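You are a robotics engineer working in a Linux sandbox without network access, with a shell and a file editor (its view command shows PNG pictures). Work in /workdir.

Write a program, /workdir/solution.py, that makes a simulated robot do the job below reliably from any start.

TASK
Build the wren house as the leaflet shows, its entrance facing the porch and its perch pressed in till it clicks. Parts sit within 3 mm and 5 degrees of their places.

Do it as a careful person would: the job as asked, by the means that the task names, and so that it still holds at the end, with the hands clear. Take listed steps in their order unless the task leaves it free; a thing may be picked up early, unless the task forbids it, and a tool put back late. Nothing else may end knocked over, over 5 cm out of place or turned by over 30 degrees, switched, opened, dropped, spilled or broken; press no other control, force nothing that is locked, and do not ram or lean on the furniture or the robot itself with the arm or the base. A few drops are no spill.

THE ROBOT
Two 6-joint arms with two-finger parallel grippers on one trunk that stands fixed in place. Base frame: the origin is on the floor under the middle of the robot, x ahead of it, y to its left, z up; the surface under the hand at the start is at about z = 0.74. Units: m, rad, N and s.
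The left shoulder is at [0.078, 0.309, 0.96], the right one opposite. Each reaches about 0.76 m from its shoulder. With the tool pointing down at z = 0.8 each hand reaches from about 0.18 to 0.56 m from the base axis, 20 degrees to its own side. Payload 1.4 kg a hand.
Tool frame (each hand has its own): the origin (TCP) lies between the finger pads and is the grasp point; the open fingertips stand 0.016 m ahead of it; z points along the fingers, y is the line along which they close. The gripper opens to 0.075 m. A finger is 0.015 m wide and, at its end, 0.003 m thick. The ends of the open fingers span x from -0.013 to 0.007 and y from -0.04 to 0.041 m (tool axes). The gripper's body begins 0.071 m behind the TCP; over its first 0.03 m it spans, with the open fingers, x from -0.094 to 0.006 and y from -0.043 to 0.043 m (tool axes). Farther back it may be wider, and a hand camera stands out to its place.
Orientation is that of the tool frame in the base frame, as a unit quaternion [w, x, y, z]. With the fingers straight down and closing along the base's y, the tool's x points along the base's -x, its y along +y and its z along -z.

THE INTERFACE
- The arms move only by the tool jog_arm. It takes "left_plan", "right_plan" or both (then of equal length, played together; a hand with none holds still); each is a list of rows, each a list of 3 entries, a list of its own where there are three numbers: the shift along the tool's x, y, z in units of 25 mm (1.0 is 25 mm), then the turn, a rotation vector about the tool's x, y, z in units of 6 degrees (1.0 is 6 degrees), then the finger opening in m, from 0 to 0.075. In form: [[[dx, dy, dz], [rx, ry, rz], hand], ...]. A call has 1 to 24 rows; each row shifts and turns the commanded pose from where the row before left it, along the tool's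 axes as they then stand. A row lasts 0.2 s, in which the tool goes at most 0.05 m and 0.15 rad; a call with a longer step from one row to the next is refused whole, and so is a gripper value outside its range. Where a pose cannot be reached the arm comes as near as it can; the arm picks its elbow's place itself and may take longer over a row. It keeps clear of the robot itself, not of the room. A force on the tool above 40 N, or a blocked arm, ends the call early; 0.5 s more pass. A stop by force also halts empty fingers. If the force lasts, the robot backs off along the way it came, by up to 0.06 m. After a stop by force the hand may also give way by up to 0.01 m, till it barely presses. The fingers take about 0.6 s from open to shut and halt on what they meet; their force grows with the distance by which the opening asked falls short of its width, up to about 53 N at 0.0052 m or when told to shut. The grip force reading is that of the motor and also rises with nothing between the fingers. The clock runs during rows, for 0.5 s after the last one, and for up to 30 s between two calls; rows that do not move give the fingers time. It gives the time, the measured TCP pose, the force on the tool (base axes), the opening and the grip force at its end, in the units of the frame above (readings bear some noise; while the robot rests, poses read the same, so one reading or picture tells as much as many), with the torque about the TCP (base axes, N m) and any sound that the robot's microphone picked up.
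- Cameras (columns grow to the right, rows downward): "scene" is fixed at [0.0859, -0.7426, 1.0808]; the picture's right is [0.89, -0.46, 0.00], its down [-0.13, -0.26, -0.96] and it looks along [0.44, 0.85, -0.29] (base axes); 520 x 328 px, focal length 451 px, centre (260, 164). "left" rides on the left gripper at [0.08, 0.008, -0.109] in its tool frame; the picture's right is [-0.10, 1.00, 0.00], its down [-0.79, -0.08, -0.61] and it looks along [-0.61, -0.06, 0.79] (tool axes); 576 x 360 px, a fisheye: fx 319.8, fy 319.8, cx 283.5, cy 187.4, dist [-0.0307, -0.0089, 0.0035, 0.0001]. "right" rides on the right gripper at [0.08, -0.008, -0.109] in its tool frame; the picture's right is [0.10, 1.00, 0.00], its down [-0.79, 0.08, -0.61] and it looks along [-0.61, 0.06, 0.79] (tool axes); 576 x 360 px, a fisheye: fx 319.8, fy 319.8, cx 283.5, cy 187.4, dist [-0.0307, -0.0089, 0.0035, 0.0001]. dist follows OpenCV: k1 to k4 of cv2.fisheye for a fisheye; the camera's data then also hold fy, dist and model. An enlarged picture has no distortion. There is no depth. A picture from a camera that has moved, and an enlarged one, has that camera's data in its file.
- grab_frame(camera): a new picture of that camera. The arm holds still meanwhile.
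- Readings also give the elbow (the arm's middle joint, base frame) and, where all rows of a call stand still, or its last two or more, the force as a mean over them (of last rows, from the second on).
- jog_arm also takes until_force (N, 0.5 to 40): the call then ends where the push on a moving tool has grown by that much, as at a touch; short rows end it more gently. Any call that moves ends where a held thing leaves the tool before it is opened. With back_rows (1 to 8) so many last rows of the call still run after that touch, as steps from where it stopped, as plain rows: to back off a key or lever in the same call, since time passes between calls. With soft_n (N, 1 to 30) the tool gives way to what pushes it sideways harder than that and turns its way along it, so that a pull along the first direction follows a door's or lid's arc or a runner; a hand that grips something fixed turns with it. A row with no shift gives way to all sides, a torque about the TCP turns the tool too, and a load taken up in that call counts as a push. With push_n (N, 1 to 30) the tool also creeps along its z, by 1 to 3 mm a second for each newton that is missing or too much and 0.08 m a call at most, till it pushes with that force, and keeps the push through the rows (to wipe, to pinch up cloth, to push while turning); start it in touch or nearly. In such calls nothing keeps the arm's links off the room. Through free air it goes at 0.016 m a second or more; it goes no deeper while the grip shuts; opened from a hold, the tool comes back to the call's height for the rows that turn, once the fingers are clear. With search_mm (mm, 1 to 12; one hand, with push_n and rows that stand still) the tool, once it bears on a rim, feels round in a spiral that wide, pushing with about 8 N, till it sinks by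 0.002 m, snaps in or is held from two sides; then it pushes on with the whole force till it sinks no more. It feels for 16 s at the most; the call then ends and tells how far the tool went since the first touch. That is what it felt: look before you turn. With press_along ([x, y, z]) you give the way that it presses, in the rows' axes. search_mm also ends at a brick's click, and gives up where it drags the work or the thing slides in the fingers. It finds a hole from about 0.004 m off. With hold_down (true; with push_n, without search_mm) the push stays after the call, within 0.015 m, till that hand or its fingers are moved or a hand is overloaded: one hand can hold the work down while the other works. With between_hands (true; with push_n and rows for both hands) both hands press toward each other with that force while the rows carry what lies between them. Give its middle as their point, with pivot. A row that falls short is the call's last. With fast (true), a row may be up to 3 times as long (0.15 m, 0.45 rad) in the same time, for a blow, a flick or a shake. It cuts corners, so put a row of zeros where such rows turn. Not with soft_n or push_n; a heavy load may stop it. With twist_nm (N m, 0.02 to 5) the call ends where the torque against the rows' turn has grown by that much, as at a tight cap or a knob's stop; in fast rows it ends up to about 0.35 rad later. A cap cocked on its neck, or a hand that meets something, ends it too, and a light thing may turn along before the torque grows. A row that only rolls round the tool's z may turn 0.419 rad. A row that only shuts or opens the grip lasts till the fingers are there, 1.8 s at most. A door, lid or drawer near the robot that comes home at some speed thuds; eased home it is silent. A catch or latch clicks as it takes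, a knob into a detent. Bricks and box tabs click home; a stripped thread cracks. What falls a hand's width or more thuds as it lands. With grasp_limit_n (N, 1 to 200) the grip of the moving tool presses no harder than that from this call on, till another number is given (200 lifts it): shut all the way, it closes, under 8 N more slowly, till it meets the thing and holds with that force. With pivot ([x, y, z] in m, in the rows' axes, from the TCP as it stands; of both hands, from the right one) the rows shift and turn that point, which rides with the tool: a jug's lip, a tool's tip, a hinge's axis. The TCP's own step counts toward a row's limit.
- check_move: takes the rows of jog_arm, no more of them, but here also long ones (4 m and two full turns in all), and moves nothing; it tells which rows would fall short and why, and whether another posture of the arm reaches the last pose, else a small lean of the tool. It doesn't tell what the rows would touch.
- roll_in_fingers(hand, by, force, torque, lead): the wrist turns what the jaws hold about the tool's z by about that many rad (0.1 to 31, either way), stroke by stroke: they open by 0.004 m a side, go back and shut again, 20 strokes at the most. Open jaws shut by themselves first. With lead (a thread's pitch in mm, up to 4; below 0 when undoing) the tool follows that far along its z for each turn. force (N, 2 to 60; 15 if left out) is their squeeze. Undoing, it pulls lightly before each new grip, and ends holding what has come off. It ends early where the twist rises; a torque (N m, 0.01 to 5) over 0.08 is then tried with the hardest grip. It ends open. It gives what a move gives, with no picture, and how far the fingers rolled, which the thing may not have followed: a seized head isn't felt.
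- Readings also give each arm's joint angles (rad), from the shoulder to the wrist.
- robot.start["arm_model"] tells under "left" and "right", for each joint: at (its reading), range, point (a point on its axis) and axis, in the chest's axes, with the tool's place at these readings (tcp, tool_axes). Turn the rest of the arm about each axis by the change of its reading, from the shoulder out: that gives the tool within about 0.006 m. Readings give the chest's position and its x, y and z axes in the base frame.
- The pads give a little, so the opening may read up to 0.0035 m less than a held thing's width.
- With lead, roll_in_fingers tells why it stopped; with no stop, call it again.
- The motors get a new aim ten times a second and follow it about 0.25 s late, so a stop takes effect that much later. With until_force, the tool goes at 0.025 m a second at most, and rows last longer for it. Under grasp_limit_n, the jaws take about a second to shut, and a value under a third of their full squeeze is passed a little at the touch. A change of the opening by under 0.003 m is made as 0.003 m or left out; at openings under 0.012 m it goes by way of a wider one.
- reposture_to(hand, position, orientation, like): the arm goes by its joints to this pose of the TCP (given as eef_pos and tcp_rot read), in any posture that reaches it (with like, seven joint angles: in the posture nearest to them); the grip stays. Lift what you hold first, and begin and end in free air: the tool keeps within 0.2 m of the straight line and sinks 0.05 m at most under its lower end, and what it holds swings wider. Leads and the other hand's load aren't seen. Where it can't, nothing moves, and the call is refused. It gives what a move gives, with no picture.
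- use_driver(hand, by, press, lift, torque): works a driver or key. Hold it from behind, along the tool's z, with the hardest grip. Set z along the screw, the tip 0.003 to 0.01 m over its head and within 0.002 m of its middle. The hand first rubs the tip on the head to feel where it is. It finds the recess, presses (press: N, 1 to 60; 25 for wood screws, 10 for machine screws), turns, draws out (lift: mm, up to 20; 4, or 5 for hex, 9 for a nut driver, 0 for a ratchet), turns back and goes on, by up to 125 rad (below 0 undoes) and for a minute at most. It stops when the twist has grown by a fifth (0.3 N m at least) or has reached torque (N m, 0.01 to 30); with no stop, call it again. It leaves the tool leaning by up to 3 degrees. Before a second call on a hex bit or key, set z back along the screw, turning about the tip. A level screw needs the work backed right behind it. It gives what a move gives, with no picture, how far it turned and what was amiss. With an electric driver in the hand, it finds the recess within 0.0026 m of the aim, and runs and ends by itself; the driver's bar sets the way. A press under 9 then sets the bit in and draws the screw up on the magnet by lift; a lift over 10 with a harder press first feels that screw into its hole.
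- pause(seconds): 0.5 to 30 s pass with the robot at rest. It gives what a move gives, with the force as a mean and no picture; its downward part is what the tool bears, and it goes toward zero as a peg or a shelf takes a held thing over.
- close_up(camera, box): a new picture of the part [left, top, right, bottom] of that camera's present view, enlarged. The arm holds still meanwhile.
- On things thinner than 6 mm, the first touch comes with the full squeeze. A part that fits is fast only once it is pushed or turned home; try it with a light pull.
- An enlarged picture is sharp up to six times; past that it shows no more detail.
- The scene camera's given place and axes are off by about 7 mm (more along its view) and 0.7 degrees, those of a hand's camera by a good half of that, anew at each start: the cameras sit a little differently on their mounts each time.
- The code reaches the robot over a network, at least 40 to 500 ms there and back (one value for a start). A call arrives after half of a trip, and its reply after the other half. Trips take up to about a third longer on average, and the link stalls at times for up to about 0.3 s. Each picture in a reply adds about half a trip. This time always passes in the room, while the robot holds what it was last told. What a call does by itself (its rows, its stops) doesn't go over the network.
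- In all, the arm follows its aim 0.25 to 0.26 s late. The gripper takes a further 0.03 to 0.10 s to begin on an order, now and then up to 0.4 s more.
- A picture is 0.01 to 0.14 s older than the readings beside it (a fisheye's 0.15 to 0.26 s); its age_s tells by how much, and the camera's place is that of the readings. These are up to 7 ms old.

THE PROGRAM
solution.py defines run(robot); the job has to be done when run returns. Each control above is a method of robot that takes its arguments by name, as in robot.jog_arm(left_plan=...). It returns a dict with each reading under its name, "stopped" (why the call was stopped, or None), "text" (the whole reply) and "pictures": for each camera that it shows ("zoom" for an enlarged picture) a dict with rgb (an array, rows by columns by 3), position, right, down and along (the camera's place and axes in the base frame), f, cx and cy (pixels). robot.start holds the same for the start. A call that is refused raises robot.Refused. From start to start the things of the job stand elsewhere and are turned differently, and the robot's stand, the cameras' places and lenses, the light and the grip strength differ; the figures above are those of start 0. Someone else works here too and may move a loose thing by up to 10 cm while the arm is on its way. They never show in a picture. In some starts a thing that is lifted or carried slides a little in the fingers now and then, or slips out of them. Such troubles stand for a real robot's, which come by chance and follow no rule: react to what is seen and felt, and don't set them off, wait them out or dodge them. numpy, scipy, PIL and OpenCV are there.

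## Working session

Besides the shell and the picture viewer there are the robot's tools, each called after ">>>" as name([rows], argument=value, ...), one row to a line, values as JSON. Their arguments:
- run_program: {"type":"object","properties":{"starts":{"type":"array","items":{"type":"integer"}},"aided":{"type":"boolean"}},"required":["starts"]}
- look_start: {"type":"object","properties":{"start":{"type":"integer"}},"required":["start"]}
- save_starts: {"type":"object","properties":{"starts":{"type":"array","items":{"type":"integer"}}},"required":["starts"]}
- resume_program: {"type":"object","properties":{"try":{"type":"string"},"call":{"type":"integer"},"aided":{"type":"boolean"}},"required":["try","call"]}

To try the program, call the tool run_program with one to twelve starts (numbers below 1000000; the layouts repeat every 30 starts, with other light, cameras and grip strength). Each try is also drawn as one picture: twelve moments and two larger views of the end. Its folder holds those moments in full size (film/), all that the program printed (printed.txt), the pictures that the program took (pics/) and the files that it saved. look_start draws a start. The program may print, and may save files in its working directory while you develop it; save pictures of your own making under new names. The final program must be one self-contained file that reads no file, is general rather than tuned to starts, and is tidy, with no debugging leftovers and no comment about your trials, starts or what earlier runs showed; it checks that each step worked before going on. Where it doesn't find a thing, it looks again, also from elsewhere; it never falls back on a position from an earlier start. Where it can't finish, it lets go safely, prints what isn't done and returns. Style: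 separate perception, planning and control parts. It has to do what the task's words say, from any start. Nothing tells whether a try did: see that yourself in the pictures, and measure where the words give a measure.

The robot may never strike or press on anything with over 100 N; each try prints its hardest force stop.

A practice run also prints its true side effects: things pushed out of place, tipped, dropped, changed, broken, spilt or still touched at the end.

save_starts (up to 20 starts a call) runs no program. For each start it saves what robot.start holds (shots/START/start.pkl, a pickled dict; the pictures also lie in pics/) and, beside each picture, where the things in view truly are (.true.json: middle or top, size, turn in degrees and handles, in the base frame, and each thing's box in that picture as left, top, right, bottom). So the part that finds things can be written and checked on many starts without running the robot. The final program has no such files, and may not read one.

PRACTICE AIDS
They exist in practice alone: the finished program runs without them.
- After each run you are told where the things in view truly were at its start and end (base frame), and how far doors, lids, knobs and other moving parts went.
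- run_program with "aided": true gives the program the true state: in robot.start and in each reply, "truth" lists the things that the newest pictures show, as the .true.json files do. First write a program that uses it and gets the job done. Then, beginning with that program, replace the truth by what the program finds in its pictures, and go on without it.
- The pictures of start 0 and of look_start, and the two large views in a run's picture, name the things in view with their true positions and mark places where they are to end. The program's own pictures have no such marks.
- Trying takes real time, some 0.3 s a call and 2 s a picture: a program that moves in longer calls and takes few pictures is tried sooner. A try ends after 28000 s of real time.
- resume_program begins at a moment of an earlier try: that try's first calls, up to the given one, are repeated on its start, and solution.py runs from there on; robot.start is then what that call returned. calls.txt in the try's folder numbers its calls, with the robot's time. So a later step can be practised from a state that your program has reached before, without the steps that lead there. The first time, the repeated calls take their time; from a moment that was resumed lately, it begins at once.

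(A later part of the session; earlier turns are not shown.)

```bash
cd /workdir; cat src/b_parts.py; cat src/a_geometry.py
```

```text
from a_geometry import *

# ======================================================================================================================
# Models of the kit and of the hand, drawn in mm
# ======================================================================================================================

COLOURS = ["orange", "red", "cream", "teal", "wood", "dowel", "grey"]
SHARP, SMOOTH, RIM = 0, 1, 2


def rect(x0, x1, y0, y1):
    return [(x0, y0), (x1, y0), (x1, y1), (x0, y1)]


class Shape:
    """A thing as convex solids, which hide and collide, and as points along its edges, which are seen."""

    def __init__(self, name, colour):
        self.name, self.main_colour = name, colour
        self.solids, self.corners, self._rows = [], [], []

    def solid(self, points):
        points = np.asarray(points, float) * MM
        self.solids.append(np.unique(np.round(ConvexHull(points).equations, 6), axis=0))
        self.corners.append(points)

    def box(self, x0, x1, y0, y1, z0, z1):
        self.solid([(x, y, z) for x, y in rect(x0, x1, y0, y1) for z in (z0, z1)])
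        return self

    def edge(self, a, b, n1, n2, colour=None, kind=SHARP, spacing=3.0):
        """The edge from a to b between the faces with the normals n1 and n2."""
        a, b = np.asarray(a, float), np.asarray(b, float)
        length = np.linalg.norm(b - a)
        count = max(1, round(length / spacing))
        for s in (np.arange(count) + 0.5) / count:
            self._rows.append(np.r_[(a + s * (b - a)) * MM, (b - a) / length, n1, n2, kind,
                                    COLOURS.index(colour or self.main_colour)])

    def prism(self, outline, lo, hi, axes, colour=None, skip=(), spacing=3.0):
        """outline runs anticlockwise in axes[0:2] and is drawn out along axes[2]. Faces in skip get no edges."""
        order = ["xyz".index(c) for c in axes]

        def at(u, v, w):
            p = np.zeros(3)
            p[order] = u, v, w
            return p

        self.solid([at(u, v, w) for u, v in outline for w in (lo, hi)])
        sides = list(zip(outline, outline[1:] + outline[:1]))
        normals = [unit(at(b[1] - a[1], a[0] - b[0], 0)) for a, b in sides]
        for i, (a, b) in enumerate(sides):
            following = (i + 1) % len(sides)
            for name, w, sign in (("lo", lo, -1), ("hi", hi, 1)):
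                if i not in skip and name not in skip:
                    self.edge(at(*a, w), at(*b, w), normals[i], at(0, 0, sign), colour, spacing=spacing)
            if i not in skip and following not in skip:
                self.edge(at(*b, lo), at(*b, hi), normals[i], normals[following], colour, spacing=0.4 * spacing)
        return self

    def rod(self, start, axis, profile, colour=None, spacing=1.5, sides=16):
        """A convex body of revolution; profile lists (distance along the axis, radius)."""
        axis = unit(axis)
        u = unit(np.cross(axis, [0, 1, 0] if abs(axis[1]) < 0.7 else [1, 0, 0]))
        v = np.cross(axis, u)

        def radial(k):
            return np.cos(2 * np.pi * k / sides) * u + np.sin(2 * np.pi * k / sides) * v

        def at(i, k):
            return np.asarray(start, float) + profile[i][0] * axis + profile[i][1] * radial(k)

        def face(i, k):
            if i < 0 or i >= len(profile) - 1:
                return -axis if i < 0 else axis
            (s0, r0), (s1, r1) = profile[i], profile[i + 1]
            return unit((s1 - s0) * radial(k + 0.5) + (r0 - r1) * axis)

        self.solid([at(i, k) for i in range(len(profile)) for k in range(0, sides, 2)])
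        for k in range(sides):
            for i in range(len(profile)):
                self.edge(at(i, k), at(i, k + 1), face(i - 1, k), face(i, k), colour, SMOOTH, spacing)
                if i + 1 < len(profile):
                    self.edge(at(i, k), at(i + 1, k), face(i, k - 1), face(i, k), colour, SMOOTH, spacing)
        return self

    def opening(self, loop, normal, spacing=2.0):
        """The rim of a slot in the face with this normal."""
        loop = np.asarray(loop, float)
        for a, b in zip(loop, np.roll(loop, -1, axis=0)):
            wall = unit(np.cross(normal, b - a))
            self.edge(a, b, normal, wall * np.sign(wall @ (loop.mean(0) - a)), None, RIM, spacing)

    def hole(self, centre, normal, radius, sides=16):
        u = unit(np.cross(normal, [1, 0, 0]))
        a = 2 * np.pi * np.arange(sides)[:, None] / sides
        ring = np.cos(a) * u + np.sin(a) * np.cross(normal, u)
        self.opening(centre + radius / np.cos(np.pi / sides) * ring, normal, 3.0)

    def done(self):
        rows = np.array(self._rows).reshape(-1, 14)
        self.points, self.along, self.n1, self.n2 = (rows[:, i:i + 3] for i in (0, 3, 6, 9))
        self.kind, self.colour = rows[:, 12].astype(int), rows[:, 13].astype(int)
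        every = np.vstack(self.corners)
        self.lo, self.hi = every.min(0), every.max(0)
        self.middle = (self.lo + self.hi) / 2
        self.radius = np.linalg.norm(every - self.middle, axis=1).max()
        self.skin = self.points[np.unique(np.round(self.points / (9 * MM)), axis=0, return_index=True)[1]]
        return self


SLOPE = 35.0
SLOPE_PEG = np.array([36.0, 95 + 19 * np.tan(np.radians(SLOPE))])
RIDGE = 95 + 43 * np.tan(np.radians(SLOPE))
TAB = 14.0
PERCH_HEIGHT = 36.0
RING = np.array([0, 0, 75]) * MM


def floor_shape():
    """The origin is on top, amid the four slots; the porch lies toward -y."""
    shape = Shape("floor", "orange").prism(rect(-75, 75, -100, 70), -18, 0, "xyz")
    for side in (-50, 50):
        shape.opening([(x, side + y, 0) for x, y in rect(-28.5, 28.5, -5.5, 5.5)], (0, 0, 1))
        shape.opening([(side + x, y, 0) for x, y in rect(-5.5, 5.5, -20.5, 20.5)], (0, 0, 1))
    return shape.done()


def add_tab(shape, half):
    shape.prism([(1.5 - half, -TAB), (half - 1.5, -TAB), (half, 1.5 - TAB), (half, 0), (-half, 0), (-half, 1.5 - TAB)],
                -5, 5, "xzy", "wood", skip=(3,))


def gable_shape(entrance):
    """The origin is amid the lower edge; the entrance's ring faces -y."""
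    shape = Shape("entrance gable" if entrance else "plain gable", "red")
    shape.prism([(-55, 0), (55, 0), (55, 95), (12, RIDGE), (-12, RIDGE), (-55, 95)], -5, 5, "xzy")
    add_tab(shape, 28)
    shape.rod((0, 0, RIDGE), (0, 0, 1), [(0, 3), (13, 3), (14, 2)], "wood")
    for side in (-1, 1):
        normal = (side * np.sin(np.radians(SLOPE)), 0, np.cos(np.radians(SLOPE)))
        shape.rod((side * SLOPE_PEG[0], 0, SLOPE_PEG[1]), normal, [(0, 3), (11, 3), (12, 2)], "wood")
    if entrance:
        shape.hole(np.array([0, -5, PERCH_HEIGHT]), (0, -1, 0), 3.7)
        shape.solid([(21 * np.cos(a), y, 75 + 21 * np.sin(a)) for a in np.arange(8) * np.pi / 4 for y in (-7, -5)])
    return shape.done()


def wall_shape():
    shape = Shape("wall", "cream").prism(rect(-44, 44, 0, 91), -5, 5, "xzy")
    add_tab(shape, 20)
    return shape.done()


def panel_shape():
    """The origin is amid the underside; +x runs up the roof."""
    shape = Shape("roof panel", "teal").prism(rect(-39, 39, -76, 76), 0, 8, "xyz")
    shape.prism(rect(-39, 21, -7, 7), 8, 20, "xyz", skip=("lo",), spacing=2)
    for y in (-50, 50):
        shape.hole(np.array([11, y, 8]), (0, 0, 1), 3.8)
    return shape.done()


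def beam_shape():
    shape = Shape("ridge beam", "orange").prism(rect(-23, 23, -80, 80), 10, 18, "xyz")
    shape.prism(rect(-9.5, 9.5, -79.5, 79.5), 0, 10, "xyz", skip=("hi",))
    for y in (-50, 50):
        shape.hole(np.array([0, y, 18]), (0, 0, 1), 3.85)
    return shape.done()


def perch_shape():
    """The origin is at the shoulder; the thin tip points along +x."""
    shape = Shape("perch", "dowel").rod((0, 0, 0), (1, 0, 0), [(-36, 4.8), (-35.5, 5.6), (-34.3, 6), (0, 6)], spacing=1.0)
    return shape.rod((0, 0, 0), (1, 0, 0), [(0, 3.6), (7.5, 3.6), (9, 2.4)], spacing=0.7).done()


def tray_shape():
    """The origin is on top, amid the mat, whose edges are the ones looked for."""
    shape, corners = Shape("tray", "grey").box(-125, 125, -150, 150, -9, 0), [(x, y, 0) for x, y in rect(-120, 120, -145, 145)]
    for a, b in zip(corners, corners[1:] + corners[:1]):
        shape.edge(a, b, (0, 0, 1), unit(np.add(a, b) - (0, 0, 9999)), spacing=6)
    return shape.done()


# A finger, from its tip to its root: z, the x of its back edge, and its thickness. Its front edge is at x = 6.
FINGER = np.array([(16, -5, 2.5), (12, -8.5, 3.1), (-8, -26.5, 6.6), (-14, -32, 7.9), (-25, -42, 12.3),
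                   (-38, -61, 17.5), (-52, -82, 24.5), (-62, -95, 24.5)])


@lru_cache(maxsize=None)
def hand_shape(gap):
    """The hand, in the tool's frame, with the edges that its own camera sees."""
    shape = Shape("hand", "grey").box(-94, 8, -50, 50, -101, -60)
    for side in (-1, 1):
        def at(x, thickness, z):
            return x, side * (gap / MM / 2 + thickness), z

        shape.solid([at(x, t, z) for z, back, thick in FINGER for x in (back, 6) for t in (0, thick)])
        shape.edge(at(6, 2.92, 13), at(5.97, 6.64, -8), (1, 0, 0), (0, side, 3), spacing=1)
        shape.edge(at(6.46, 7.88, -14), at(6.85, 17.49, -38), (1, 0, 0), (0, side, 3), spacing=1)
        shape.edge(at(6, 0.7, 15.7), at(6, 1.9, 15.7), (1, 0, 0), (0, 0, 1), spacing=0.15)
    return shape.done()


FLOOR, PLAIN, ENTRANCE, WALL = floor_shape(), gable_shape(False), gable_shape(True), wall_shape()
PANEL, BEAM, PERCH = panel_shape(), beam_shape(), perch_shape()
BOARDS = (PLAIN, ENTRANCE, WALL)
BLOCK = Shape("perch block", "wood").prism(rect(-20, 20, -20, 20), 0, 14, "xyz", spacing=2).done()
TRAY = tray_shape()
BORDER = Shape("tray's border", "wood").box(-127, 127, 143, 152, -9, 0).box(-127, 127, -152, -143, -9, 0)
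BORDER.box(118, 127, -152, 152, -9, 0).box(-127, -118, -152, 152, -9, 0).done()
RACK = Shape("rack", "wood").prism(rect(-60, 60, -130, 130), -16, 0, "xyz", spacing=8).box(-100, 100, -150, 150, -25, -16).done()
LEAFLET = Shape("leaflet", "grey").prism([(0, 0), (3, 0), (155, 264), (152, 265)], -210, 210, "yzx", spacing=10).done()
WRIST = Shape("wrist", "grey").box(-86, -2, -42, 42, -260, -101).box(-2, 108, -27, 27, -138, -92).done()
FOREARM = Shape("forearm", "grey").box(-280, 40, -42, 42, -42, 42).done()
STAND = Shape("stand", "grey").box(-80, 170, -500, 500, 827, 900).box(-70, 15, -45, 45, 890, 1600).done()

BENCH, TRAY_TOP = 740.0, 749.0
FURNITURE = [(STAND, SAME), (Shape("bench", "grey").box(100, 1200, -1000, 1000, 600, BENCH).done(), SAME)]

# Where the boards stand in the rack, the perch's block on the tray, and the perch in its block
RACK_SLOTS = [(WALL, shift(0, -105)), (WALL, shift(0, -35)), (ENTRANCE, shift(0, 40)), (PLAIN, shift(0, 110))]
BLOCK_SPOT, IN_BLOCK = shift(80, -105), shift(z=14) @ turn("y", 90)

# How things lie on a level surface at z = 0; the first is the usual one
RESTS = {FLOOR: [shift(z=18)], PANEL: [SAME], BEAM: [SAME, shift(z=18) @ turn("y", 180)], PERCH: [shift(z=6)],
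         RACK: [shift(z=25)], TRAY: [shift(z=9)], LEAFLET: [SAME]}
RESTS.update({board: [shift(z=5) @ turn("x", 90), shift(z=5) @ turn("x", -90)] for board in BOARDS})


def set_on_level(shape, T):
    """The pose T raised or lowered till the shape touches the level z = 0."""
    return pose(None, (0, 0, -apply(T, np.vstack(shape.corners))[:, 2].min())) @ T


def leanings(shape):
    """Poses on a level surface at z = 0 with one side of a shape up after another, in steps of about 35 degrees."""
    return [set_on_level(shape, turn("x", tilt) @ turn("z", around)) for tilt in range(0, 181, 30)
            for around in np.arange(0, 359, 360 / max(1, 2 * round(5 * np.sin(np.radians(tilt)))))
            if around < 180 or len(LIKE_TURNS[shape]) == 1]


# Where the parts go, in the floor's frame
PLACES = {
    PLAIN: [shift(0, 50, 0)],
    WALL: [shift(x, 0, 0) @ turn("z", 90) for x in (-50, 50)],
    ENTRANCE: [shift(0, -50, 0)],
    PANEL: [turn("z", a) @ shift(-SLOPE_PEG[0], 0, SLOPE_PEG[1]) @ turn("y", -SLOPE) @ shift(-11) for a in (0, 180)],
    BEAM: [shift(0, 0, RIDGE)],
    PERCH: [shift(0, -55, PERCH_HEIGHT) @ turn("z", 90)],
}
LEAFLET_ORDER = [PLAIN, WALL, WALL, ENTRANCE, PANEL, PANEL, BEAM, PERCH]

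# The turns after which a part looks and fits as before
HALF_TURN = np.array([SAME, turn("z", 180)])
LIKE_TURNS = {FLOOR: SAME[None], PLAIN: HALF_TURN, ENTRANCE: SAME[None], WALL: HALF_TURN, PANEL: SAME[None],
              BEAM: HALF_TURN, PERCH: np.array([turn("x", a) for a in range(0, 360, 15)])}

# The way in which a part goes into its place, in its own frame; how many mm of it are guided; the points that lead
WAYS = {PLAIN: ((0, 0, -1), TAB, [(-28, 0, -TAB), (28, 0, -TAB)]), WALL: ((0, 0, -1), TAB, [(-20, 0, -TAB), (20, 0, -TAB)]),
        PANEL: ((0, 0, -1), 12.0, [(11, -50, 0), (11, 50, 0)]), BEAM: ((0, 0, -1), 14.0, [(0, -50, 0), (0, 50, 0)]),
        PERCH: ((1, 0, 0), 9.0, [(9, 0, 0)])}
WAYS[ENTRANCE] = WAYS[PLAIN]

# Boards that go in close beside others come down this much nearer to the porch
ASIDE = {WALL: shift(y=-9), ENTRANCE: shift(y=-9)}


def drawn_out(shape, mm):
    """The pose of a part that is drawn so many mm out of its place, in the frame of that place."""
    return shift(*-mm * np.array(WAYS[shape][0]))
import re
from contextlib import contextmanager
from dataclasses import dataclass, replace
from functools import lru_cache
from itertools import permutations, product

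import cv2
import numpy as np
from scipy.ndimage import gaussian_filter1d
from scipy.sparse.csgraph import dijkstra
from scipy.spatial import ConvexHull
from scipy.spatial.distance import cdist
from scipy.spatial.transform import Rotation

# ======================================================================================================================
# Geometry. Poses are 4 x 4 matrices in metres; a twist is a shift followed by a rotation vector.
# ======================================================================================================================

MM = 0.001
HANDS = ("left", "right")
OTHER = {"left": "right", "right": "left"}
SAME = np.eye(4)


def unit(v):
    v = np.asarray(v, float)
    return v / np.linalg.norm(v, axis=-1, keepdims=True)


def pose(R=None, p=None):
    T = np.eye(4)
    if R is not None:
        T[:3, :3] = R
    if p is not None:
        T[:3, 3] = p
    return T


def shift(x=0.0, y=0.0, z=0.0):
    """A shift, given in mm."""
    return pose(None, (x * MM, y * MM, z * MM))


def turn(axis, degrees):
    return pose(spin("xyz".index(axis), np.radians(degrees)))


def spin(axis, angles):
    """Rotation matrices about the axis 0, 1 or 2, for an angle or an array of them."""
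    c, s = np.cos(angles), np.sin(angles)
    i, j = (axis + 1) % 3, (axis + 2) % 3
    R = np.zeros(np.shape(angles) + (3, 3))
    R[..., axis, axis], R[..., i, i], R[..., j, j], R[..., j, i], R[..., i, j] = 1, c, c, s, -s
    return R


def rot(v):
    """The rotation matrix of a rotation vector."""
    angle = float(np.sqrt(v[0] * v[0] + v[1] * v[1] + v[2] * v[2]))
    if angle < 1e-12:
        return np.eye(3)
    x, y, z = v[0] / angle, v[1] / angle, v[2] / angle
    K = np.array([[0, -z, y], [z, 0, -x], [-y, x, 0]])
    return np.eye(3) + np.sin(angle) * K + (1 - np.cos(angle)) * K @ K


def rotvec(R):
    w = np.array([R[2, 1] - R[1, 2], R[0, 2] - R[2, 0], R[1, 0] - R[0, 1]]) / 2
    s, c = np.linalg.norm(w), (R[0, 0] + R[1, 1] + R[2, 2] - 1) / 2
    if c < -0.95:
        return Rotation.from_matrix(R[:3, :3]).as_rotvec()
    return w if s < 1e-9 else w * np.arctan2(s, c) / s


def twist(x):
    return pose(rot(x[3:]), x[:3])


def twist_of(T):
    return np.r_[T[:3, 3], rotvec(T)]


def inv(T):
    return np.linalg.inv(T)


def apply(T, points):
    return np.asarray(points, float) @ np.swapaxes(T[..., :3, :3], -1, -2) + (T[:3, 3] if T.ndim == 2 else T[..., None, :3, 3])


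def apart(A, B):
    """How many mm and degrees lie between two poses."""
    x = twist_of(inv(A) @ B)
    return np.linalg.norm(x[:3]) / MM, np.degrees(np.linalg.norm(x[3:]))


def between(A, B, count):
    """So many poses along the straight way from A to B, the last of them B."""
    x = twist_of(inv(A) @ B)
    return np.array([A @ twist(x * k / count) for k in range(1, count + 1)])


def doubt(mm, degrees):
    """The covariance of a pose that is known to so many mm and degrees (one figure, or one for each axis)."""
    return np.diag(np.r_[np.broadcast_to(mm, 3) * MM, np.radians(np.broadcast_to(degrees, 3))] ** 2.0)


def carry_over(T):
    """The matrix that turns a small twist of a frame into the twist of the frame at T in it."""
    R, p = T[:3, :3].T, T[:3, 3]
    return np.block([[R, R @ np.cross(np.eye(3), p).T], [np.zeros((3, 3)), R]])


DOWN = turn("y", 180)
```

```bash
cd /workdir; cat src/e_reach.py; cat dev/s.py; cat dev/m.py; cat dev/rp.py; cat dev/mkexp.sh
```

```text
from b_parts import *

# ======================================================================================================================
# Planning: what an arm can reach and what it would touch
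# ======================================================================================================================


class Kinematics:
    """One arm (a yaw, three pitches, a swing and a roll) in closed form, for arrays of poses or of angles."""

    JOINTS = [0, 1, 3, 4, 5, 6]
    SQUARE = np.array([0, 0, np.pi / 2, np.pi / 2, np.pi / 2, 0])
    WORKING = np.array([0, 0.7, 1.3, 1.0, np.pi / 2, 0])
    SOFTNESS = np.radians([0.3, 0.33, 0.38, 5.6, 5.6, 5.6])  # per N m

    def __init__(self, start, hand):
        model = start["arm_model"][hand]
        at, points, axes = (np.array(model[key])[self.JOINTS] for key in ("at", "point", "axis"))
        self.lo, self.hi = np.array(model["range"])[self.JOINTS].T
        T = pose(None, start["chest position"])
        for i, change in enumerate(self.SQUARE - at):
            R = rot(unit(axes[i]) * change)
            T, points[i], axes[i] = T @ pose(R, points[i] - R @ points[i]), apply(T, points[i]), T[:3, :3] @ axes[i]
        self.sign = np.sign([axes[0, 2], 1, 1, 1, -axes[4, 0], -axes[5, 2]])
        self.base = np.array([points[0, 0], points[0, 1], points[1, 2]])
        self.offset = points[1, 0] - points[0, 0]
        self.upper = points[2, 2] - points[1, 2]
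        self.fore = (points[3] - points[2]) * [1, 0, 1]
        self.drop = points[3, 2] - points[4, 2]
        self.tcp = DOWN[:3, :3] @ (apply(T, model["tcp"]) - [points[5, 0], points[5, 1], points[4, 2]]) * [1, 0, 1]

    def links(self, q):
        """The tool's pose; the places of the shoulder, the elbow and the two wrist joints; the links' axes."""
        a = (np.asarray(q) - self.SQUARE) * self.sign
        yaw = spin(2, a[..., 0])
        axes = [yaw @ spin(1, a[..., 1:k].sum(-1)) for k in (2, 3, 4)]
        points = [self.base + self.offset * yaw[..., 0]]
        for R, link in zip(axes, ([0, 0, self.upper], self.fore, [0, 0, -self.drop])):
            points.append(points[-1] + R @ np.asarray(link, float))
        T = np.zeros(a.shape[:-1] + (4, 4))
        T[..., :3, :3] = axes[2] @ spin(0, -a[..., 4]) @ spin(2, -a[..., 5]) @ DOWN[:3, :3]
        T[..., :3, 3], T[..., 3, 3] = points[-1] + T[..., :3, :3] @ self.tcp, 1
        return T, points, axes

    def forward(self, q):
        return self.links(q)[0]

    def inverse(self, T):
        """The joint angles, and how far the elbow is from straight: below 0 where the pose is out of reach."""
        wrist = T[..., :3, 3] - T[..., :3, :3] @ self.tcp - self.base
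        yaw = np.arctan2(wrist[..., 1], wrist[..., 0])
        R = spin(2, -yaw) @ T[..., :3, :3] @ DOWN[:3, :3]
        pitch = np.arctan2(R[..., 0, 2], R[..., 2, 2])
        swing = np.arcsin(np.clip(R[..., 1, 2], -1, 1))
        roll = -np.arctan2(R[..., 1, 0], R[..., 1, 1])
        r = np.hypot(wrist[..., 0], wrist[..., 1]) - self.offset + self.drop * np.sin(pitch)
        z = wrist[..., 2] + self.drop * np.cos(pitch)
        fore = np.linalg.norm(self.fore)
        bend = (r * r + z * z - self.upper ** 2 - fore ** 2) / (2 * self.upper * fore)
        elbow = np.arccos(np.clip(bend, -1, 1))
        shoulder = np.arctan2(r, z) - np.arctan2(fore * np.sin(elbow), self.upper + fore * np.cos(elbow))
        elbow = elbow - np.arctan2(self.fore[0], self.fore[2])
        q = np.stack([yaw, shoulder, elbow, pitch - shoulder - elbow, swing, roll], -1) * self.sign + self.SQUARE
        return q, 2 * (1 - bend)

    def margin(self, q):
        return np.minimum(q - self.lo, self.hi - q).min(-1)

    def sag(self, q):
        """The torques (N m) of the arm's own weight on its joints, roughly."""
        T, points, axes = self.links(q)
        weights = [(9.8, 1, (points[0] + points[1]) / 2), (10.8, 2, (points[1] + 2 * points[2]) / 3),
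                   (3.9, 3, points[3]), (6.9, 4, T[..., :3, 3] + T[..., :3, :3] @ [-0.04, 0, -0.1])]
        hinges = [axes[0][..., 1]] * 3 + [-axes[2][..., 0]]
        torques = np.zeros(np.shape(q))
        for joint, (hinge, point) in enumerate(zip(hinges, points), 1):
            for weight, last, centre in weights:
                if joint <= last:
                    lever = centre - point
                    torques[..., joint] += weight * (lever[..., 0] * hinge[..., 1] - lever[..., 1] * hinge[..., 0])
        return torques * self.sign

    def give(self, q, point, force):
        """The offsets of the joints' commands with which a point, given in the tool's frame, pushes with that force."""
        places = apply(self.forward(q + 1e-6 * np.eye(7, 6)), [point])[:, 0]
        return self.SOFTNESS * ((places[:6] - places[6]) @ force) / 1e-6

    def spheres(self, q):
        """Centres and radii of spheres round the links from the shoulder to the wrist."""
        _, (shoulder, elbow, knuckle, wrist), (_, fore, drop) = self.links(q)
        centres = [shoulder + (elbow - shoulder) * s for s in (0, 0.25, 0.5, 0.75, 1)]
        centres += [knuckle - fore[..., 0] * s for s in (0.24, 0.18, 0.12, 0.06, 0)]
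        centres += [wrist + drop[..., 0] * s for s in (0, 0.065)]
        return np.stack(centres, -2), np.array([50] * 6 + [42] * 4 + [40, 48]) * MM


def hand_spheres():
    """Spheres round the hand: centres with the fingers shut, radii with room to spare, and their finger's side."""
    rows = []
    for side in (-1, 1):
        for z in (16, 12, 6, -2, -12, -24, -36, -48, -61):
            back, thick = (np.interp(-z, -FINGER[:, 0], FINGER[:, k]) for k in (1, 2))
            spare = np.interp(-z, (-6, 60), (1.2, 4))
            for x in np.linspace(back, 6, 2 + int((6 - back) / (10 + 3 * spare))):
                rows += [(x, side * (spare - 1.2), z, spare, side), (x, side * thick, z, spare, side)]
    rows += [(x, y, -83, 17, 0) for x in (-86, -58, -30, -2) for y in (-38, 0, 38)]
    rows += [(-44, 0, -125, 38, 0), (0, 0, -112, 12, 0), (25, 0, -112, 12, 0), (50, 0, -112, 13, 0), (82, 0, -112, 25, 0)]
    rows = np.array(rows, float)
    return rows[:, :3] * MM, rows[:, 3] * MM, rows[:, 4]


HAND_CENTRES, HAND_RADII, HAND_SIDES = hand_spheres()


def hand_centres(tools, gaps):
    opened = np.multiply.outer(np.broadcast_to(gaps, len(tools)) / 2, np.outer(HAND_SIDES, (0, 1, 0)))
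    return apply(tools, HAND_CENTRES + opened)


def clearance(centres, radii, bodies, cap=0.02):
    """For each row of spheres, its least distance to the bodies, a list of (shape, pose), up to cap."""
    radii = np.broadcast_to(radii, centres.shape[1])
    least = np.full(len(centres), cap)
    lo, hi = (centres - radii[:, None]).min(1) - cap, (centres + radii[:, None]).max(1) + cap
    for shape, T in bodies:
        corners = apply(T, np.vstack(shape.corners))
        near = np.flatnonzero(((lo < corners.max(0)) & (hi > corners.min(0))).all(1))
        local = apply(inv(T), centres[near])
        outside = np.linalg.norm(local - np.clip(local, shape.lo, shape.hi), axis=2)
        row, column = np.nonzero(outside < radii + cap)
        if len(row):
            inside = np.min([(local[row, column] @ p[:, :3].T + p[:, 3]).max(1) for p in shape.solids], axis=0)
            distance = np.where(outside[row, column] > 0, np.maximum(inside, outside[row, column]), inside)
            np.minimum.at(least, near[row], distance - radii[column])
    return least


class Grips:
    """The ways to take a part: the tool's poses in its frame, the widths held, the openings before, and costs.
    Those that cost RESCUE or more are meant for a part that has fallen."""

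    RESCUE = 6.0

    def __init__(self, shape, rows):
        tools, widths, openings, costs = (np.array(column) for column in zip(*rows))
        keep = (clearance(hand_centres(tools, (widths + 3) * MM), HAND_RADII, [(shape, SAME)]) > 0) | (shape is FLOOR)
        self.tools, self.widths, self.openings, self.costs = tools[keep], widths[keep] * MM, openings[keep] * MM, costs[keep]


def pinches(x, y, tip, headings, tilts, width, opening, cost=0.0, rest=SAME, best=0):
    """Rows for Grips with the tool from above a thing that lies as rest does, its pads at x, y and its lowest point
    at the height tip. A tilt raises the camera's side, and costs the more the farther it is from the best one."""
    rows = []
    for heading, tilt in product(headings, tilts):
        T = turn("z", heading) @ DOWN @ turn("y", tilt)
        ends = apply(T, np.array([(6, 0, 16), (-5, 0, 16), (-8.5, 0, 12)]) * MM)
        T[:3, 3] = np.array([x, y, tip]) * MM - np.r_[apply(T, (0, 0, 0.011))[:2], ends[:, 2].min()]
        rows.append((inv(rest) @ T, width, opening, cost + 0.3 * ((tilt - best) / 40) ** 2))
    return rows


def rim_pinches(shape, upright, angles, headings, width):
    """Rows for Grips on the faces of a flat part, from these sides of it; upright puts its faces toward +y and -y."""
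    rows = []
    for angle, x in product(angles, (-25, 0, 25)):
        rest = turn("y", angle) @ upright
        top = apply(rest, np.vstack(shape.corners))[:, 2].max() / MM
        rows += pinches(x, 0, top - 20, headings, (-45, -15, 20), width, 30, Grips.RESCUE + abs(x) / 60, rest)
    return rows


def board_grips(shape):
    """By the faces; a gable also by its top peg; when lying flat, by that peg or by the ends of the tab."""
    sides = (0, 180) if shape is ENTRANCE else (0,)
    spots = [(0, 66), (-24, 66), (24, 66)] if shape is WALL else [(0, 99), (-24, 93), (24, 93), (-42, 72), (42, 72)]
    rows = [row for x, tip in spots for row in pinches(x, 0, tip, sides, range(-60, 46, 15), 10, 34, abs(x) / 60)]
    rows += rim_pinches(shape, shift(z=-45), (90, 180, 270), sides, 10)
    tab = 40 if shape is WALL else 56
    ends = [(-8.5, tab, 0.0), (-11.5, tab, 0.5)]
    if shape is not WALL:
        rows += pinches(0, 0, RIDGE + 1.6, np.add(sides, 90), (-35, -25, -15), 6, 26, 1.2)
        ends += [(RIDGE + 8.5, 6, 0.5)]
    for side, (z, width, cost) in product(sides, ends):
        rows += pinches(0, -z, 1.6, (90, -90), range(-45, 46, 15), width, min(width + 16, 75), Grips.RESCUE + cost,
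                        RESTS[shape][0] @ turn("z", side))
    return rows


def grip_table():
    tilts, along, across = (-45, -35, -25, -12, 0, 12, 24, 34), (0, 180), (90, -90)
    panel = [row for x in (-22, -4, 8) for row in pinches(x, 0, 10.3, along, tilts, 14, 34, abs(x) / 80)]
    panel += pinches(-9, 0, 10.3, across, tilts[:-1], 60, 75, 0.5)
    panel += rim_pinches(PANEL, turn("x", 90) @ shift(z=-4), (0, 90, 180, 270), along, 8)
    beam = [row for y in (-25, 0, 25) for row in pinches(0, y, 9, [90], tilts, 46, 64, abs(y) / 80)]
    beam += [row for y in (-45, 45) for row in pinches(0, y, 1.6, [90], tilts, 46, 64, Grips.RESCUE, RESTS[BEAM][1])]
    perch = pinches(-17, 0, -4.4, [180], (26, 32, 37, 45, 52), 12, 26, best=35)
    for x, opening, cost in ((-17, 26, 0.3), (-7, 20, 0.8), (-29, 20, 0.8)):
        perch += pinches(x, 0, -4.4, along, (-40, -20, 0), 12, opening, cost)
    perch += pinches(-13.5, 0, -4.4, across, (-35, -20, 0), 45, 56, 1)
    floor = []
    for x, y, headings, width in ((-65.25, 0, across, 19.5), (65.25, 0, across, 19.5), (0, 62.75, along, 14.5), (0, -77.75, along, 44.5)):
        floor += pinches(x, y, -12, headings, (-35, -20, 0), width, width + 7.5, width / 300, best=35)
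    table = {PANEL: panel, BEAM: beam, PERCH: perch, FLOOR: floor, **{shape: board_grips(shape) for shape in BOARDS}}
    return {shape: Grips(shape, rows) for shape, rows in table.items()}


def finished_house(*but):
    """(shape, pose) of the floor and of all that goes on it but for these shapes, in the floor's frame."""
    return [(FLOOR, SAME)] + [(shape, place) for shape in PLACES if shape not in but for place in PLACES[shape]]


def backing_poses():
    """Tool poses, in the floor's frame, with the shut fingers just behind the plain gable, opposite the perch."""
    tools = np.array([shift(0, 57, PERCH_HEIGHT) @ turn("z", swing) @ turn("x", 90 + slant) @ turn("z", roll) @ shift(z=-16)
                      for swing in (-50, -25, 0, 25, 50) for slant in (20, 32, 44, 56) for roll in range(0, 360, 30)])
    back = shift(y=5) @ tools
    ground = [(FURNITURE[1][0], shift(-500, 0, -BENCH - 18))]
    return tools[clearance(hand_centres(back, 0.0), HAND_RADII, finished_house() + ground) > 0]


GRIPS, BACKINGS = grip_table(), backing_poses()
"""python s.py RUN [level]: short digest of the logs of a run."""
import sys,glob,re
lv=int(sys.argv[2]) if len(sys.argv)>2 else 0
for d in sorted(glob.glob('/workdir/runs/'+sys.argv[1]+'*')):
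    L=[re.sub(' +',' ',l.strip()).replace('[ ','[').replace(' ]',']').replace('-0.]','0]').replace('-0. ','0 ').replace('. ',' ') for l in open(d+'/log.txt')]
    out=[]; tries=0
    for l in L:
        if l.startswith('=> depth'):
            tries+=1
            if lv: out.append('\n  '+l)
        elif l.startswith('=> placed'):
            v=[abs(float(x)) for x in l[l.index('[')+1:-1].split()]
            out.append(('\n  '+l) if lv else ' %s%s(%.1f,%.1f)'%(l.split()[2][:3],'' if tries==1 else 'x%d'%tries,max(v[:3]),max(v[3:]))); tries=0
        elif l.startswith('!!'): out.append('\n  '+last+' '+l+'\n  ')
        elif 'Error' in l: out.append('\n  '+l)
        elif 'HAND_OVER' in l: out.append(' handover')
        elif 'SET_ASIDE' in l: out.append(' aside')
        elif 'LAY_DOWN' in l: out.append(' laydown')
        elif 'heard' in l and l[0]!='l' or 'heard' in l and 'snap' not in l: out.append(' <'+l[l.index('heard')+7:]+'>')
        elif lv>1 and l.startswith('v') and not 'rack' in l: out.append('\n    '+l)
        elif lv and re.search('INSERT|WATCH|CHECK|PRESS|TAKE',l): out.append('\n '+l[:40])
        if re.match(r'[\d.]+ #',l): last=' '.join(l.split()[:3])
    print(d.split('/')[-1],''.join(out).rstrip(),'|',last)
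"""python m.py RUN_DIR_PREFIX cols n n n ...  -> /tmp/m.png"""
import sys,glob,cv2,numpy as np
from snaps import mont
d=glob.glob('/workdir/runs/'+sys.argv[1]+'*')[0]
ns=sys.argv[3:]
ims=[cv2.imread('%s/v/%03d.jpg'%(d,int(n)))[...,::-1] for n in ns]
ims=[cv2.resize(i,None,fx=min(1,480/i.shape[0]),fy=min(1,480/i.shape[0]),interpolation=cv2.INTER_AREA) for i in ims]
mont(ims,'/tmp/m.png',int(sys.argv[2]),1.0,ns)
"""Replays saved views and scene states."""
from dbg import *
import json,os
from h_job import *
def folder(run): return glob.glob('/workdir/runs/'+run+'*')[0]
def picture(d,n):
    f=[f for f in sorted(glob.glob(d+'/pics/*.png'),key=lambda f:int(os.path.basename(f).split('_')[0])) if not os.path.basename(f).startswith('000')][n-1]
    p=json.load(open(f[:-4]+'.json')); p['rgb']=cv2.imread(f)[...,::-1].copy(); return p
def restore(d,st):
    start=pickle.load(open(d+'/start.pkl','rb'))
    sc=Scene({h:Kinematics(start,h) for h in HANDS},st['mounts'],{h:View(start['pictures'][h],(0,0),h,None,0.075) for h in HANDS}); sc.errors,sc.covariance,sc.q,sc.gap=st['errors'],st['cov'],st['q'],st['gap']
    for t,(on,local,missing) in zip(sc.things,st['things']): t.on=sc.things[on] if isinstance(on,int) else on; t.local=local; t.missing=missing
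    for t,f in zip(sc.things,st.get('fallen',())): t.fallen=f
    return sc
def load(f):
    d=os.path.dirname(os.path.dirname(f)); D=pickle.load(open(f,'rb')); sc=restore(d,D['state']); start=pickle.load(open(d+'/start.pkl','rb')); views=[]
    for v in D['views']:
        pic=picture(d,v['n']); cast=v.get('cast')
        if cast is None: cast=colour_cast([start['pictures'][v['hand']],pic])
        views.append(View(pic,cast,v['hand'],v['q'],v.get('gap',sc.gap[v['hand']])))
    return sc,views,sc.things[D['thing']],D
def state(run,n,k=None): return load(sorted(glob.glob(folder(run)+'/v/%03d_*%s.pkl'%(n,'' if k is None else '_%d'%k)))[0])
#!/bin/bash
# mkexp.sh EXPERIMENT_FILE : solution = sources + resume support + experiment + hooks
cd /workdir/src; python build.py /tmp/plain.py >/dev/null; python build.py /tmp/withdev.py dev >/dev/null
n=$(wc -l < /tmp/plain.py)
( cat /tmp/plain.py ../dev/resume_part.py $1; tail -n +$((n+1)) /tmp/withdev.py ) > ../solution.py
```

```bash
cd /workdir; python dev/s.py 034 | cut -c1-200 | awk 'NF' | uniq -f2 -c | cut -c5-200 | head -230
```

```text
  1 034_start0 
  1   20.1 #16 TAKE !! the floor is not seen where it should be
  1   83.9 #35 TAKE !! a straight move is out of reach
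  1   105.7 #46 WITHDRAW !! the plain gable slipped out of the fingers
  1   126.6 #62 DELIVER !! a move was refused: row 1 steps farther than a row can; nothing moved
  3   135.3 #68 WATCH !! the plain gable is not seen where it should be
  1    handover
  1   186.4 #93 TAKE !! the fingers missed the plain gable
  1    handover
  1   213.1 #111 TAKE !! the fingers missed the plain gable
  1   233.2 #126 WITHDRAW !! Not in place: plain gable, wall, wall, entrance gable, roof panel, roof panel, ridge beam, perch Last setback: the fingers missed the plain gable.
  1    aside laydown
  1   246.4 #133 WITHDRAW !! the plain gable is not seen where it should be | 248.8 #135 WITHDRAW
  1 034_start1 
  1   71.3 #40 DELIVER !! a move was refused: row 1 steps farther than a row can; nothing moved
  1   84.3 #50 WATCH !! the floor is not seen where it should be
  1   140.5 #78 INSERT !! the plain gable has slid in the fingers
  1    handover plax4(0.2,0.1)
  1   254.3 #162 DELIVER !! the wall slipped out of the fingers
 11   261.2 #168 TAKE !! the fingers missed the wall
  1   430.3 #276 WITHDRAW !! Not in place: wall, wall, entrance gable, roof panel, roof panel, ridge beam, perch Last setback: the fingers missed the wall. | 430.3 #276 WITHDRAW
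  1 034_start2 
  1   60.3 #26 DELIVER !! the plain gable slipped out of the fingers
  1    pla(0.5,0.3)
  2   126.0 #68 DELIVER !! the wall slipped out of the fingers
  3   160.6 #90 FETCH !! no grip on the wall leads to its place
  1   160.6 #98 FIND !! Not in place: wall, wall, entrance gable, roof panel, roof panel, ridge beam, perch Last setback: no grip on the wall leads to its place. | 160.6 #100 WITHDRAW
  1 034_start4 
  1   80.3 #40 DELIVER !! the plain gable slipped out of the fingers
  1    handover pla(0.3,0.1)
  2   186.8 #98 DELIVER !! the wall slipped out of the fingers
  1   224.1 #120 TAKE !! the wall is not seen where it should be
  1    wal(0.4,0.1)
  1   298.3 #153 FETCH !! no grip on the wall leads to its place
  1    handover
  1   342.9 #170 HAND_OVER !! there is no free route
  1    handover wal(0.6,0.4)
  1   420.9 #212 DELIVER !! a move was refused: row 1 steps farther than a row can; nothing moved
  1   445.9 #225 INSERT !! the left hand does not get to where it should
  1    entx5(0.2,0.3)
  1   529.9 #284 DELIVER !! the roof panel slipped out of the fingers
  1    handover handover handover
  1   680.5 #350 INSERT !! the roof panel has slid in the fingers
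  2   726.0 #379 INSERT !! the roof panel does not go in
  1   961.6 #545 INSERT !! the roof panel has slid in the fingers
  1   1053.7 #610 INSERT !! a straight move is out of reach
  1    handover
  1   1145.8 #671 WATCH !! Not in place: roof panel, roof panel, ridge beam, perch Last setback: a straight move is out of reach.
  1    aside
  1   1155.1 #676 SET_ASIDE !! the roof panel can be laid down nowhere | 1155.1 #676 WITHDRAW
  1 034_start5 
  1   86.8 #41 DELIVER !! the plain gable slipped out of the fingers
  5   98.0 #48 FETCH !! no grip on the plain gable leads to its place
  1   98.0 #56 WITHDRAW !! Not in place: plain gable, wall, wall, entrance gable, roof panel, roof panel, ridge beam, perch Last setback: no grip on the plain gable leads to its place. | 98.0 #56 
  1 034_start7 
  1   68.8 #27 DELIVER !! the plain gable slipped out of the fingers
  1   91.1 #42 WITHDRAW !! the plain gable slipped out of the fingers
  1   109.5 #55 DELIVER !! the plain gable slipped out of the fingers
  1   112.9 #58 TAKE !! a straight move is out of reach
  1    handover pla(0.8,0.2)
  1   211.2 #110 DELIVER !! the wall slipped out of the fingers
  1   231.0 #118 TAKE !! the wall is not seen where it should be
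  1    handover wal(0.5,0.3)
  1   398.8 #187 DELIVER !! the wall slipped out of the fingers
  1    handover wal(0.5,0.1)
  1   501.9 #244 DELIVER !! a move was refused: row 1 steps farther than a row can; nothing moved
  1    entx2(0.6,0.1)
  1   573.9 #294 DELIVER !! the roof panel slipped out of the fingers
  1    roo(0.7,0.3) <thud>
  1   649.4 #339 DELIVER !! the roof panel slipped out of the fingers
  1   653.2 #342 TAKE !! the roof panel is not seen where it should be
  1    roo(1.2,0.2)
  1   741.8 #386 DELIVER !! the ridge beam slipped out of the fingers
  6   749.2 #392 FETCH !! no grip on the ridge beam leads to its place
  1   749.2 #402 WITHDRAW !! Not in place: ridge beam, perch Last setback: no grip on the ridge beam leads to its place. | 749.2 #402 WITHDRAW
  1 034_start8 
  1   74.2 #39 DELIVER !! the plain gable slipped out of the fingers
  5   87.2 #49 FETCH !! no grip on the plain gable leads to its place
  1   87.2 #57 WITHDRAW !! Not in place: plain gable, wall, wall, entrance gable, roof panel, roof panel, ridge beam, perch Last setback: no grip on the plain gable leads to its place. | 87.2 #57 
  1 034_start9 
  1   76.6 #41 DELIVER !! a move was refused: row 1 steps farther than a row can; nothing moved
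  1    plax4(0.5,0.1)
  1   146.6 #94 DELIVER !! a move was refused: row 1 steps farther than a row can; nothing moved
  1   171.8 #108 INSERT !! the wall has slid in the fingers
  1   187.8 #119 INSERT !! the left hand does not get to where it should
  1    walx4(0.5,0.1)
  1   267.7 #177 DELIVER !! the wall slipped out of the fingers
  1    handover wal(0.5,0.1) <thud / stops so far: 1, the hardest at 41 N>
  1   395.3 #241 DELIVER !! the entrance gable slipped out of the fingers
  1   405.0 #247 TAKE !! the fingers missed the entrance gable
  1   431.6 #259 TAKE !! the entrance gable is not seen where it should be
  1    handover ent(0.3,0.3)
  1   546.5 #320 DELIVER !! the roof panel slipped out of the fingers
  1    roo(1.0,0.2) <thud / stops so far: 1, the hardest at 41 N>
  1   622.5 #366 DELIVER !! the roof panel slipped out of the fingers
  1   630.4 #372 FETCH !! no grip on the roof panel leads to its place
  2   630.4 #374 TAKE !! there is no free route
  1    roo(1.4,0.2) <thud / stops so far: 1, the hardest at 41 N>
  1   704.5 #410 DELIVER !! the ridge beam slipped out of the fingers
  1    rid(1.3,0.3) laydown
  1   769.4 #454 LAY_DOWN !! the perch slipped out of the fingers
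  1    laydown
  4   846.9 #503 PRESS !! the other hand cannot back the house
  1    laydown laydown
  1   960.5 #591 WITHDRAW !! Not in place: perch Last setback: the other hand cannot back the house.
  1    aside laydown | 974.3 #600 WITHDRAW
```

```bash
cd /workdir; for s in 0 1 7 9; do grep -n -B7 -A3 "was refused" runs/034_start$s/log.txt | cut -c1-220 | head -14; echo ----; done
```

```text
119-       l p[542.6 363.3 915.7] lag[-1.  -5.   0.9  1.2 -0.3 -0. ] F[-4.8 -0.4 -2.2] gap 9.4   
120- 126.6 #62 DELIVER plain gable
121-       l p[424.7 197.3 917.8] lag[ 4.5  2.1 -4.  -0.4  1.2 -0.6] F[ 1.6  0.2 -0.4] gap 9.4   
122-   => DROP plain gable [421.9 195.2 802.1]
123-       l p[424.7 196.9 917.5] lag[ 0.3 -0.3  0.3  0.  -0.   0.1] F[ 2.6 -0.7 -0.1] gap 21.4   
124-       l p[424.6 196.8 917.5] lag[ 0.1  0.   0.  -0.   0.   0. ] F[ 2.2 -0.4  0.2] gap 21.4   
125-       l p[425.2 195.8 919. ] lag[ 0.4 -1.2 -1.6  0.4  0.2  0.3] F[0.7 0.1 0.1] gap 4.7   
126:!! a move was refused: row 1 steps farther than a row can; nothing moved
127- 133.1 #66 WITHDRAW left
128- 133.1 #66 WITHDRAW right
129- 133.1 #66 DELIVER plain gable
----
73-       l p[491.  240.6 915.8] lag[ 0.1 -0.2  0.2  0.3 -0.  -0.1] F[ 0.2  0.3 -1.1] gap 9.2   
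74-  71.3 #40 DELIVER plain gable
75-       l p[417.4  70.1 911.3] lag[-0.2 -0.7 -1.8 -0.  -0.  -0.3] F[ 1.7 -0.5 -0.6] gap 9.2   
76-   => DROP plain gable [415.9  69.  796.3]
77-       l p[417.4  69.  911.4] lag[ 0.4 -1.  -0.2  0.4  0.2  0.3] F[ 1.  -1.  -0.3] gap 21.5   
78-       l p[417.4  69.  911.4] lag[ 0.   0.   0.1 -0.   0.   0. ] F[ 1.6 -1.6  0.3] gap 21.5   
79-       l p[418.4  68.7 913. ] lag[-1.2 -0.7 -1.3  0.1 -0.2  0.1] F[-0.1 -0.  -0.1] gap 8.9   
80:!! a move was refused: row 1 steps farther than a row can; nothing moved
81-  77.4 #44 WITHDRAW left
82-  77.4 #44 WITHDRAW right
83-  77.4 #44 DELIVER plain gable
----
415- 501.9 #244 DELIVER entrance gable
416-       l p[454.9  74.4 969. ] lag[-45.7  -3.3 -55.6  17.3  -4.    4.5] F[-2.5  1.2 -2. ] gap 9.2   
417-       l p[416.1  60.  915. ] lag[-4.4  2.2 -1.7  0.1 -0.3  0.1] F[-0.1  1.2 -0.9] gap 9.2   
418-   => DROP entrance gable [418.9  51.4 802. ]
419-       l p[415.7  59.4 914.7] lag[ 0.6 -0.4  0.3 -0.2 -0.1 -0.2] F[-1.   0.9 -0.3] gap 21.2   
420-       l p[415.6  59.4 914.5] lag[ 0.1  0.1  0.2 -0.   0.  -0. ] F[-0.7  0.4 -0. ] gap 21.2   
421-       l p[415.3  59.5 913.8] lag[0.2 0.3 0.6 0.  0.  0. ] F[ 1.8 -0.5  2.5] gap 8.8   
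422:!! a move was refused: row 1 steps farther than a row can; nothing moved
423- 515.8 #249 WITHDRAW left
424-       l p[416.7  58.8 973.2] lag[-1.  -1.2  0.7  0.3 -0.2  0. ] F[-2.7  1.7 -1.6] gap 8.8   
425- 518.2 #250 WITHDRAW right
----
70-       l p[446.  232.9 915.7] lag[-0.  -1.4 -0.5 -0.  -0.   0. ] F[ 1.2  0.6 -1.2] gap 9.2   
71-  76.6 #41 DELIVER plain gable
72-       l p[320.2  17.5 914. ] lag[-0.3 -3.   1.9  0.1 -0.3  0.1] F[ 1.3 -1.1 -0.1] gap 9.2   
73-   => DROP plain gable [318.   14.9 799.3]
74-       l p[320.   17.5 913.8] lag[ 0.2  0.   0.2  0.  -0.1 -0.2] F[ 1.4 -1.6 -0.1] gap 21.5   
75-       l p[320.   17.5 913.9] lag[-0.  -0.  -0.1  0.  -0.  -0. ] F[ 1.3 -1.4  0.1] gap 21.5   
76-       l p[320.3  17.2 914.3] lag[-0.4 -0.3 -0.3  0.1 -0.1 -0. ] F[ 0.3 -0.6 -0.1] gap 8.9   
77:!! a move was refused: row 1 steps farther than a row can; nothing moved
78-  85.4 #45 WITHDRAW left
79-  85.4 #45 WITHDRAW right
80-  85.4 #45 DELIVER plain gable
--
155- 146.6 #94 DELIVER wall
156-       l p[257.6 -82.9 878.7] lag[-15.2   0.1   2.2  -0.4  -2.3  -0.4] F[ 0.9 -0.3 -1.8] gap 9.2   
----
```

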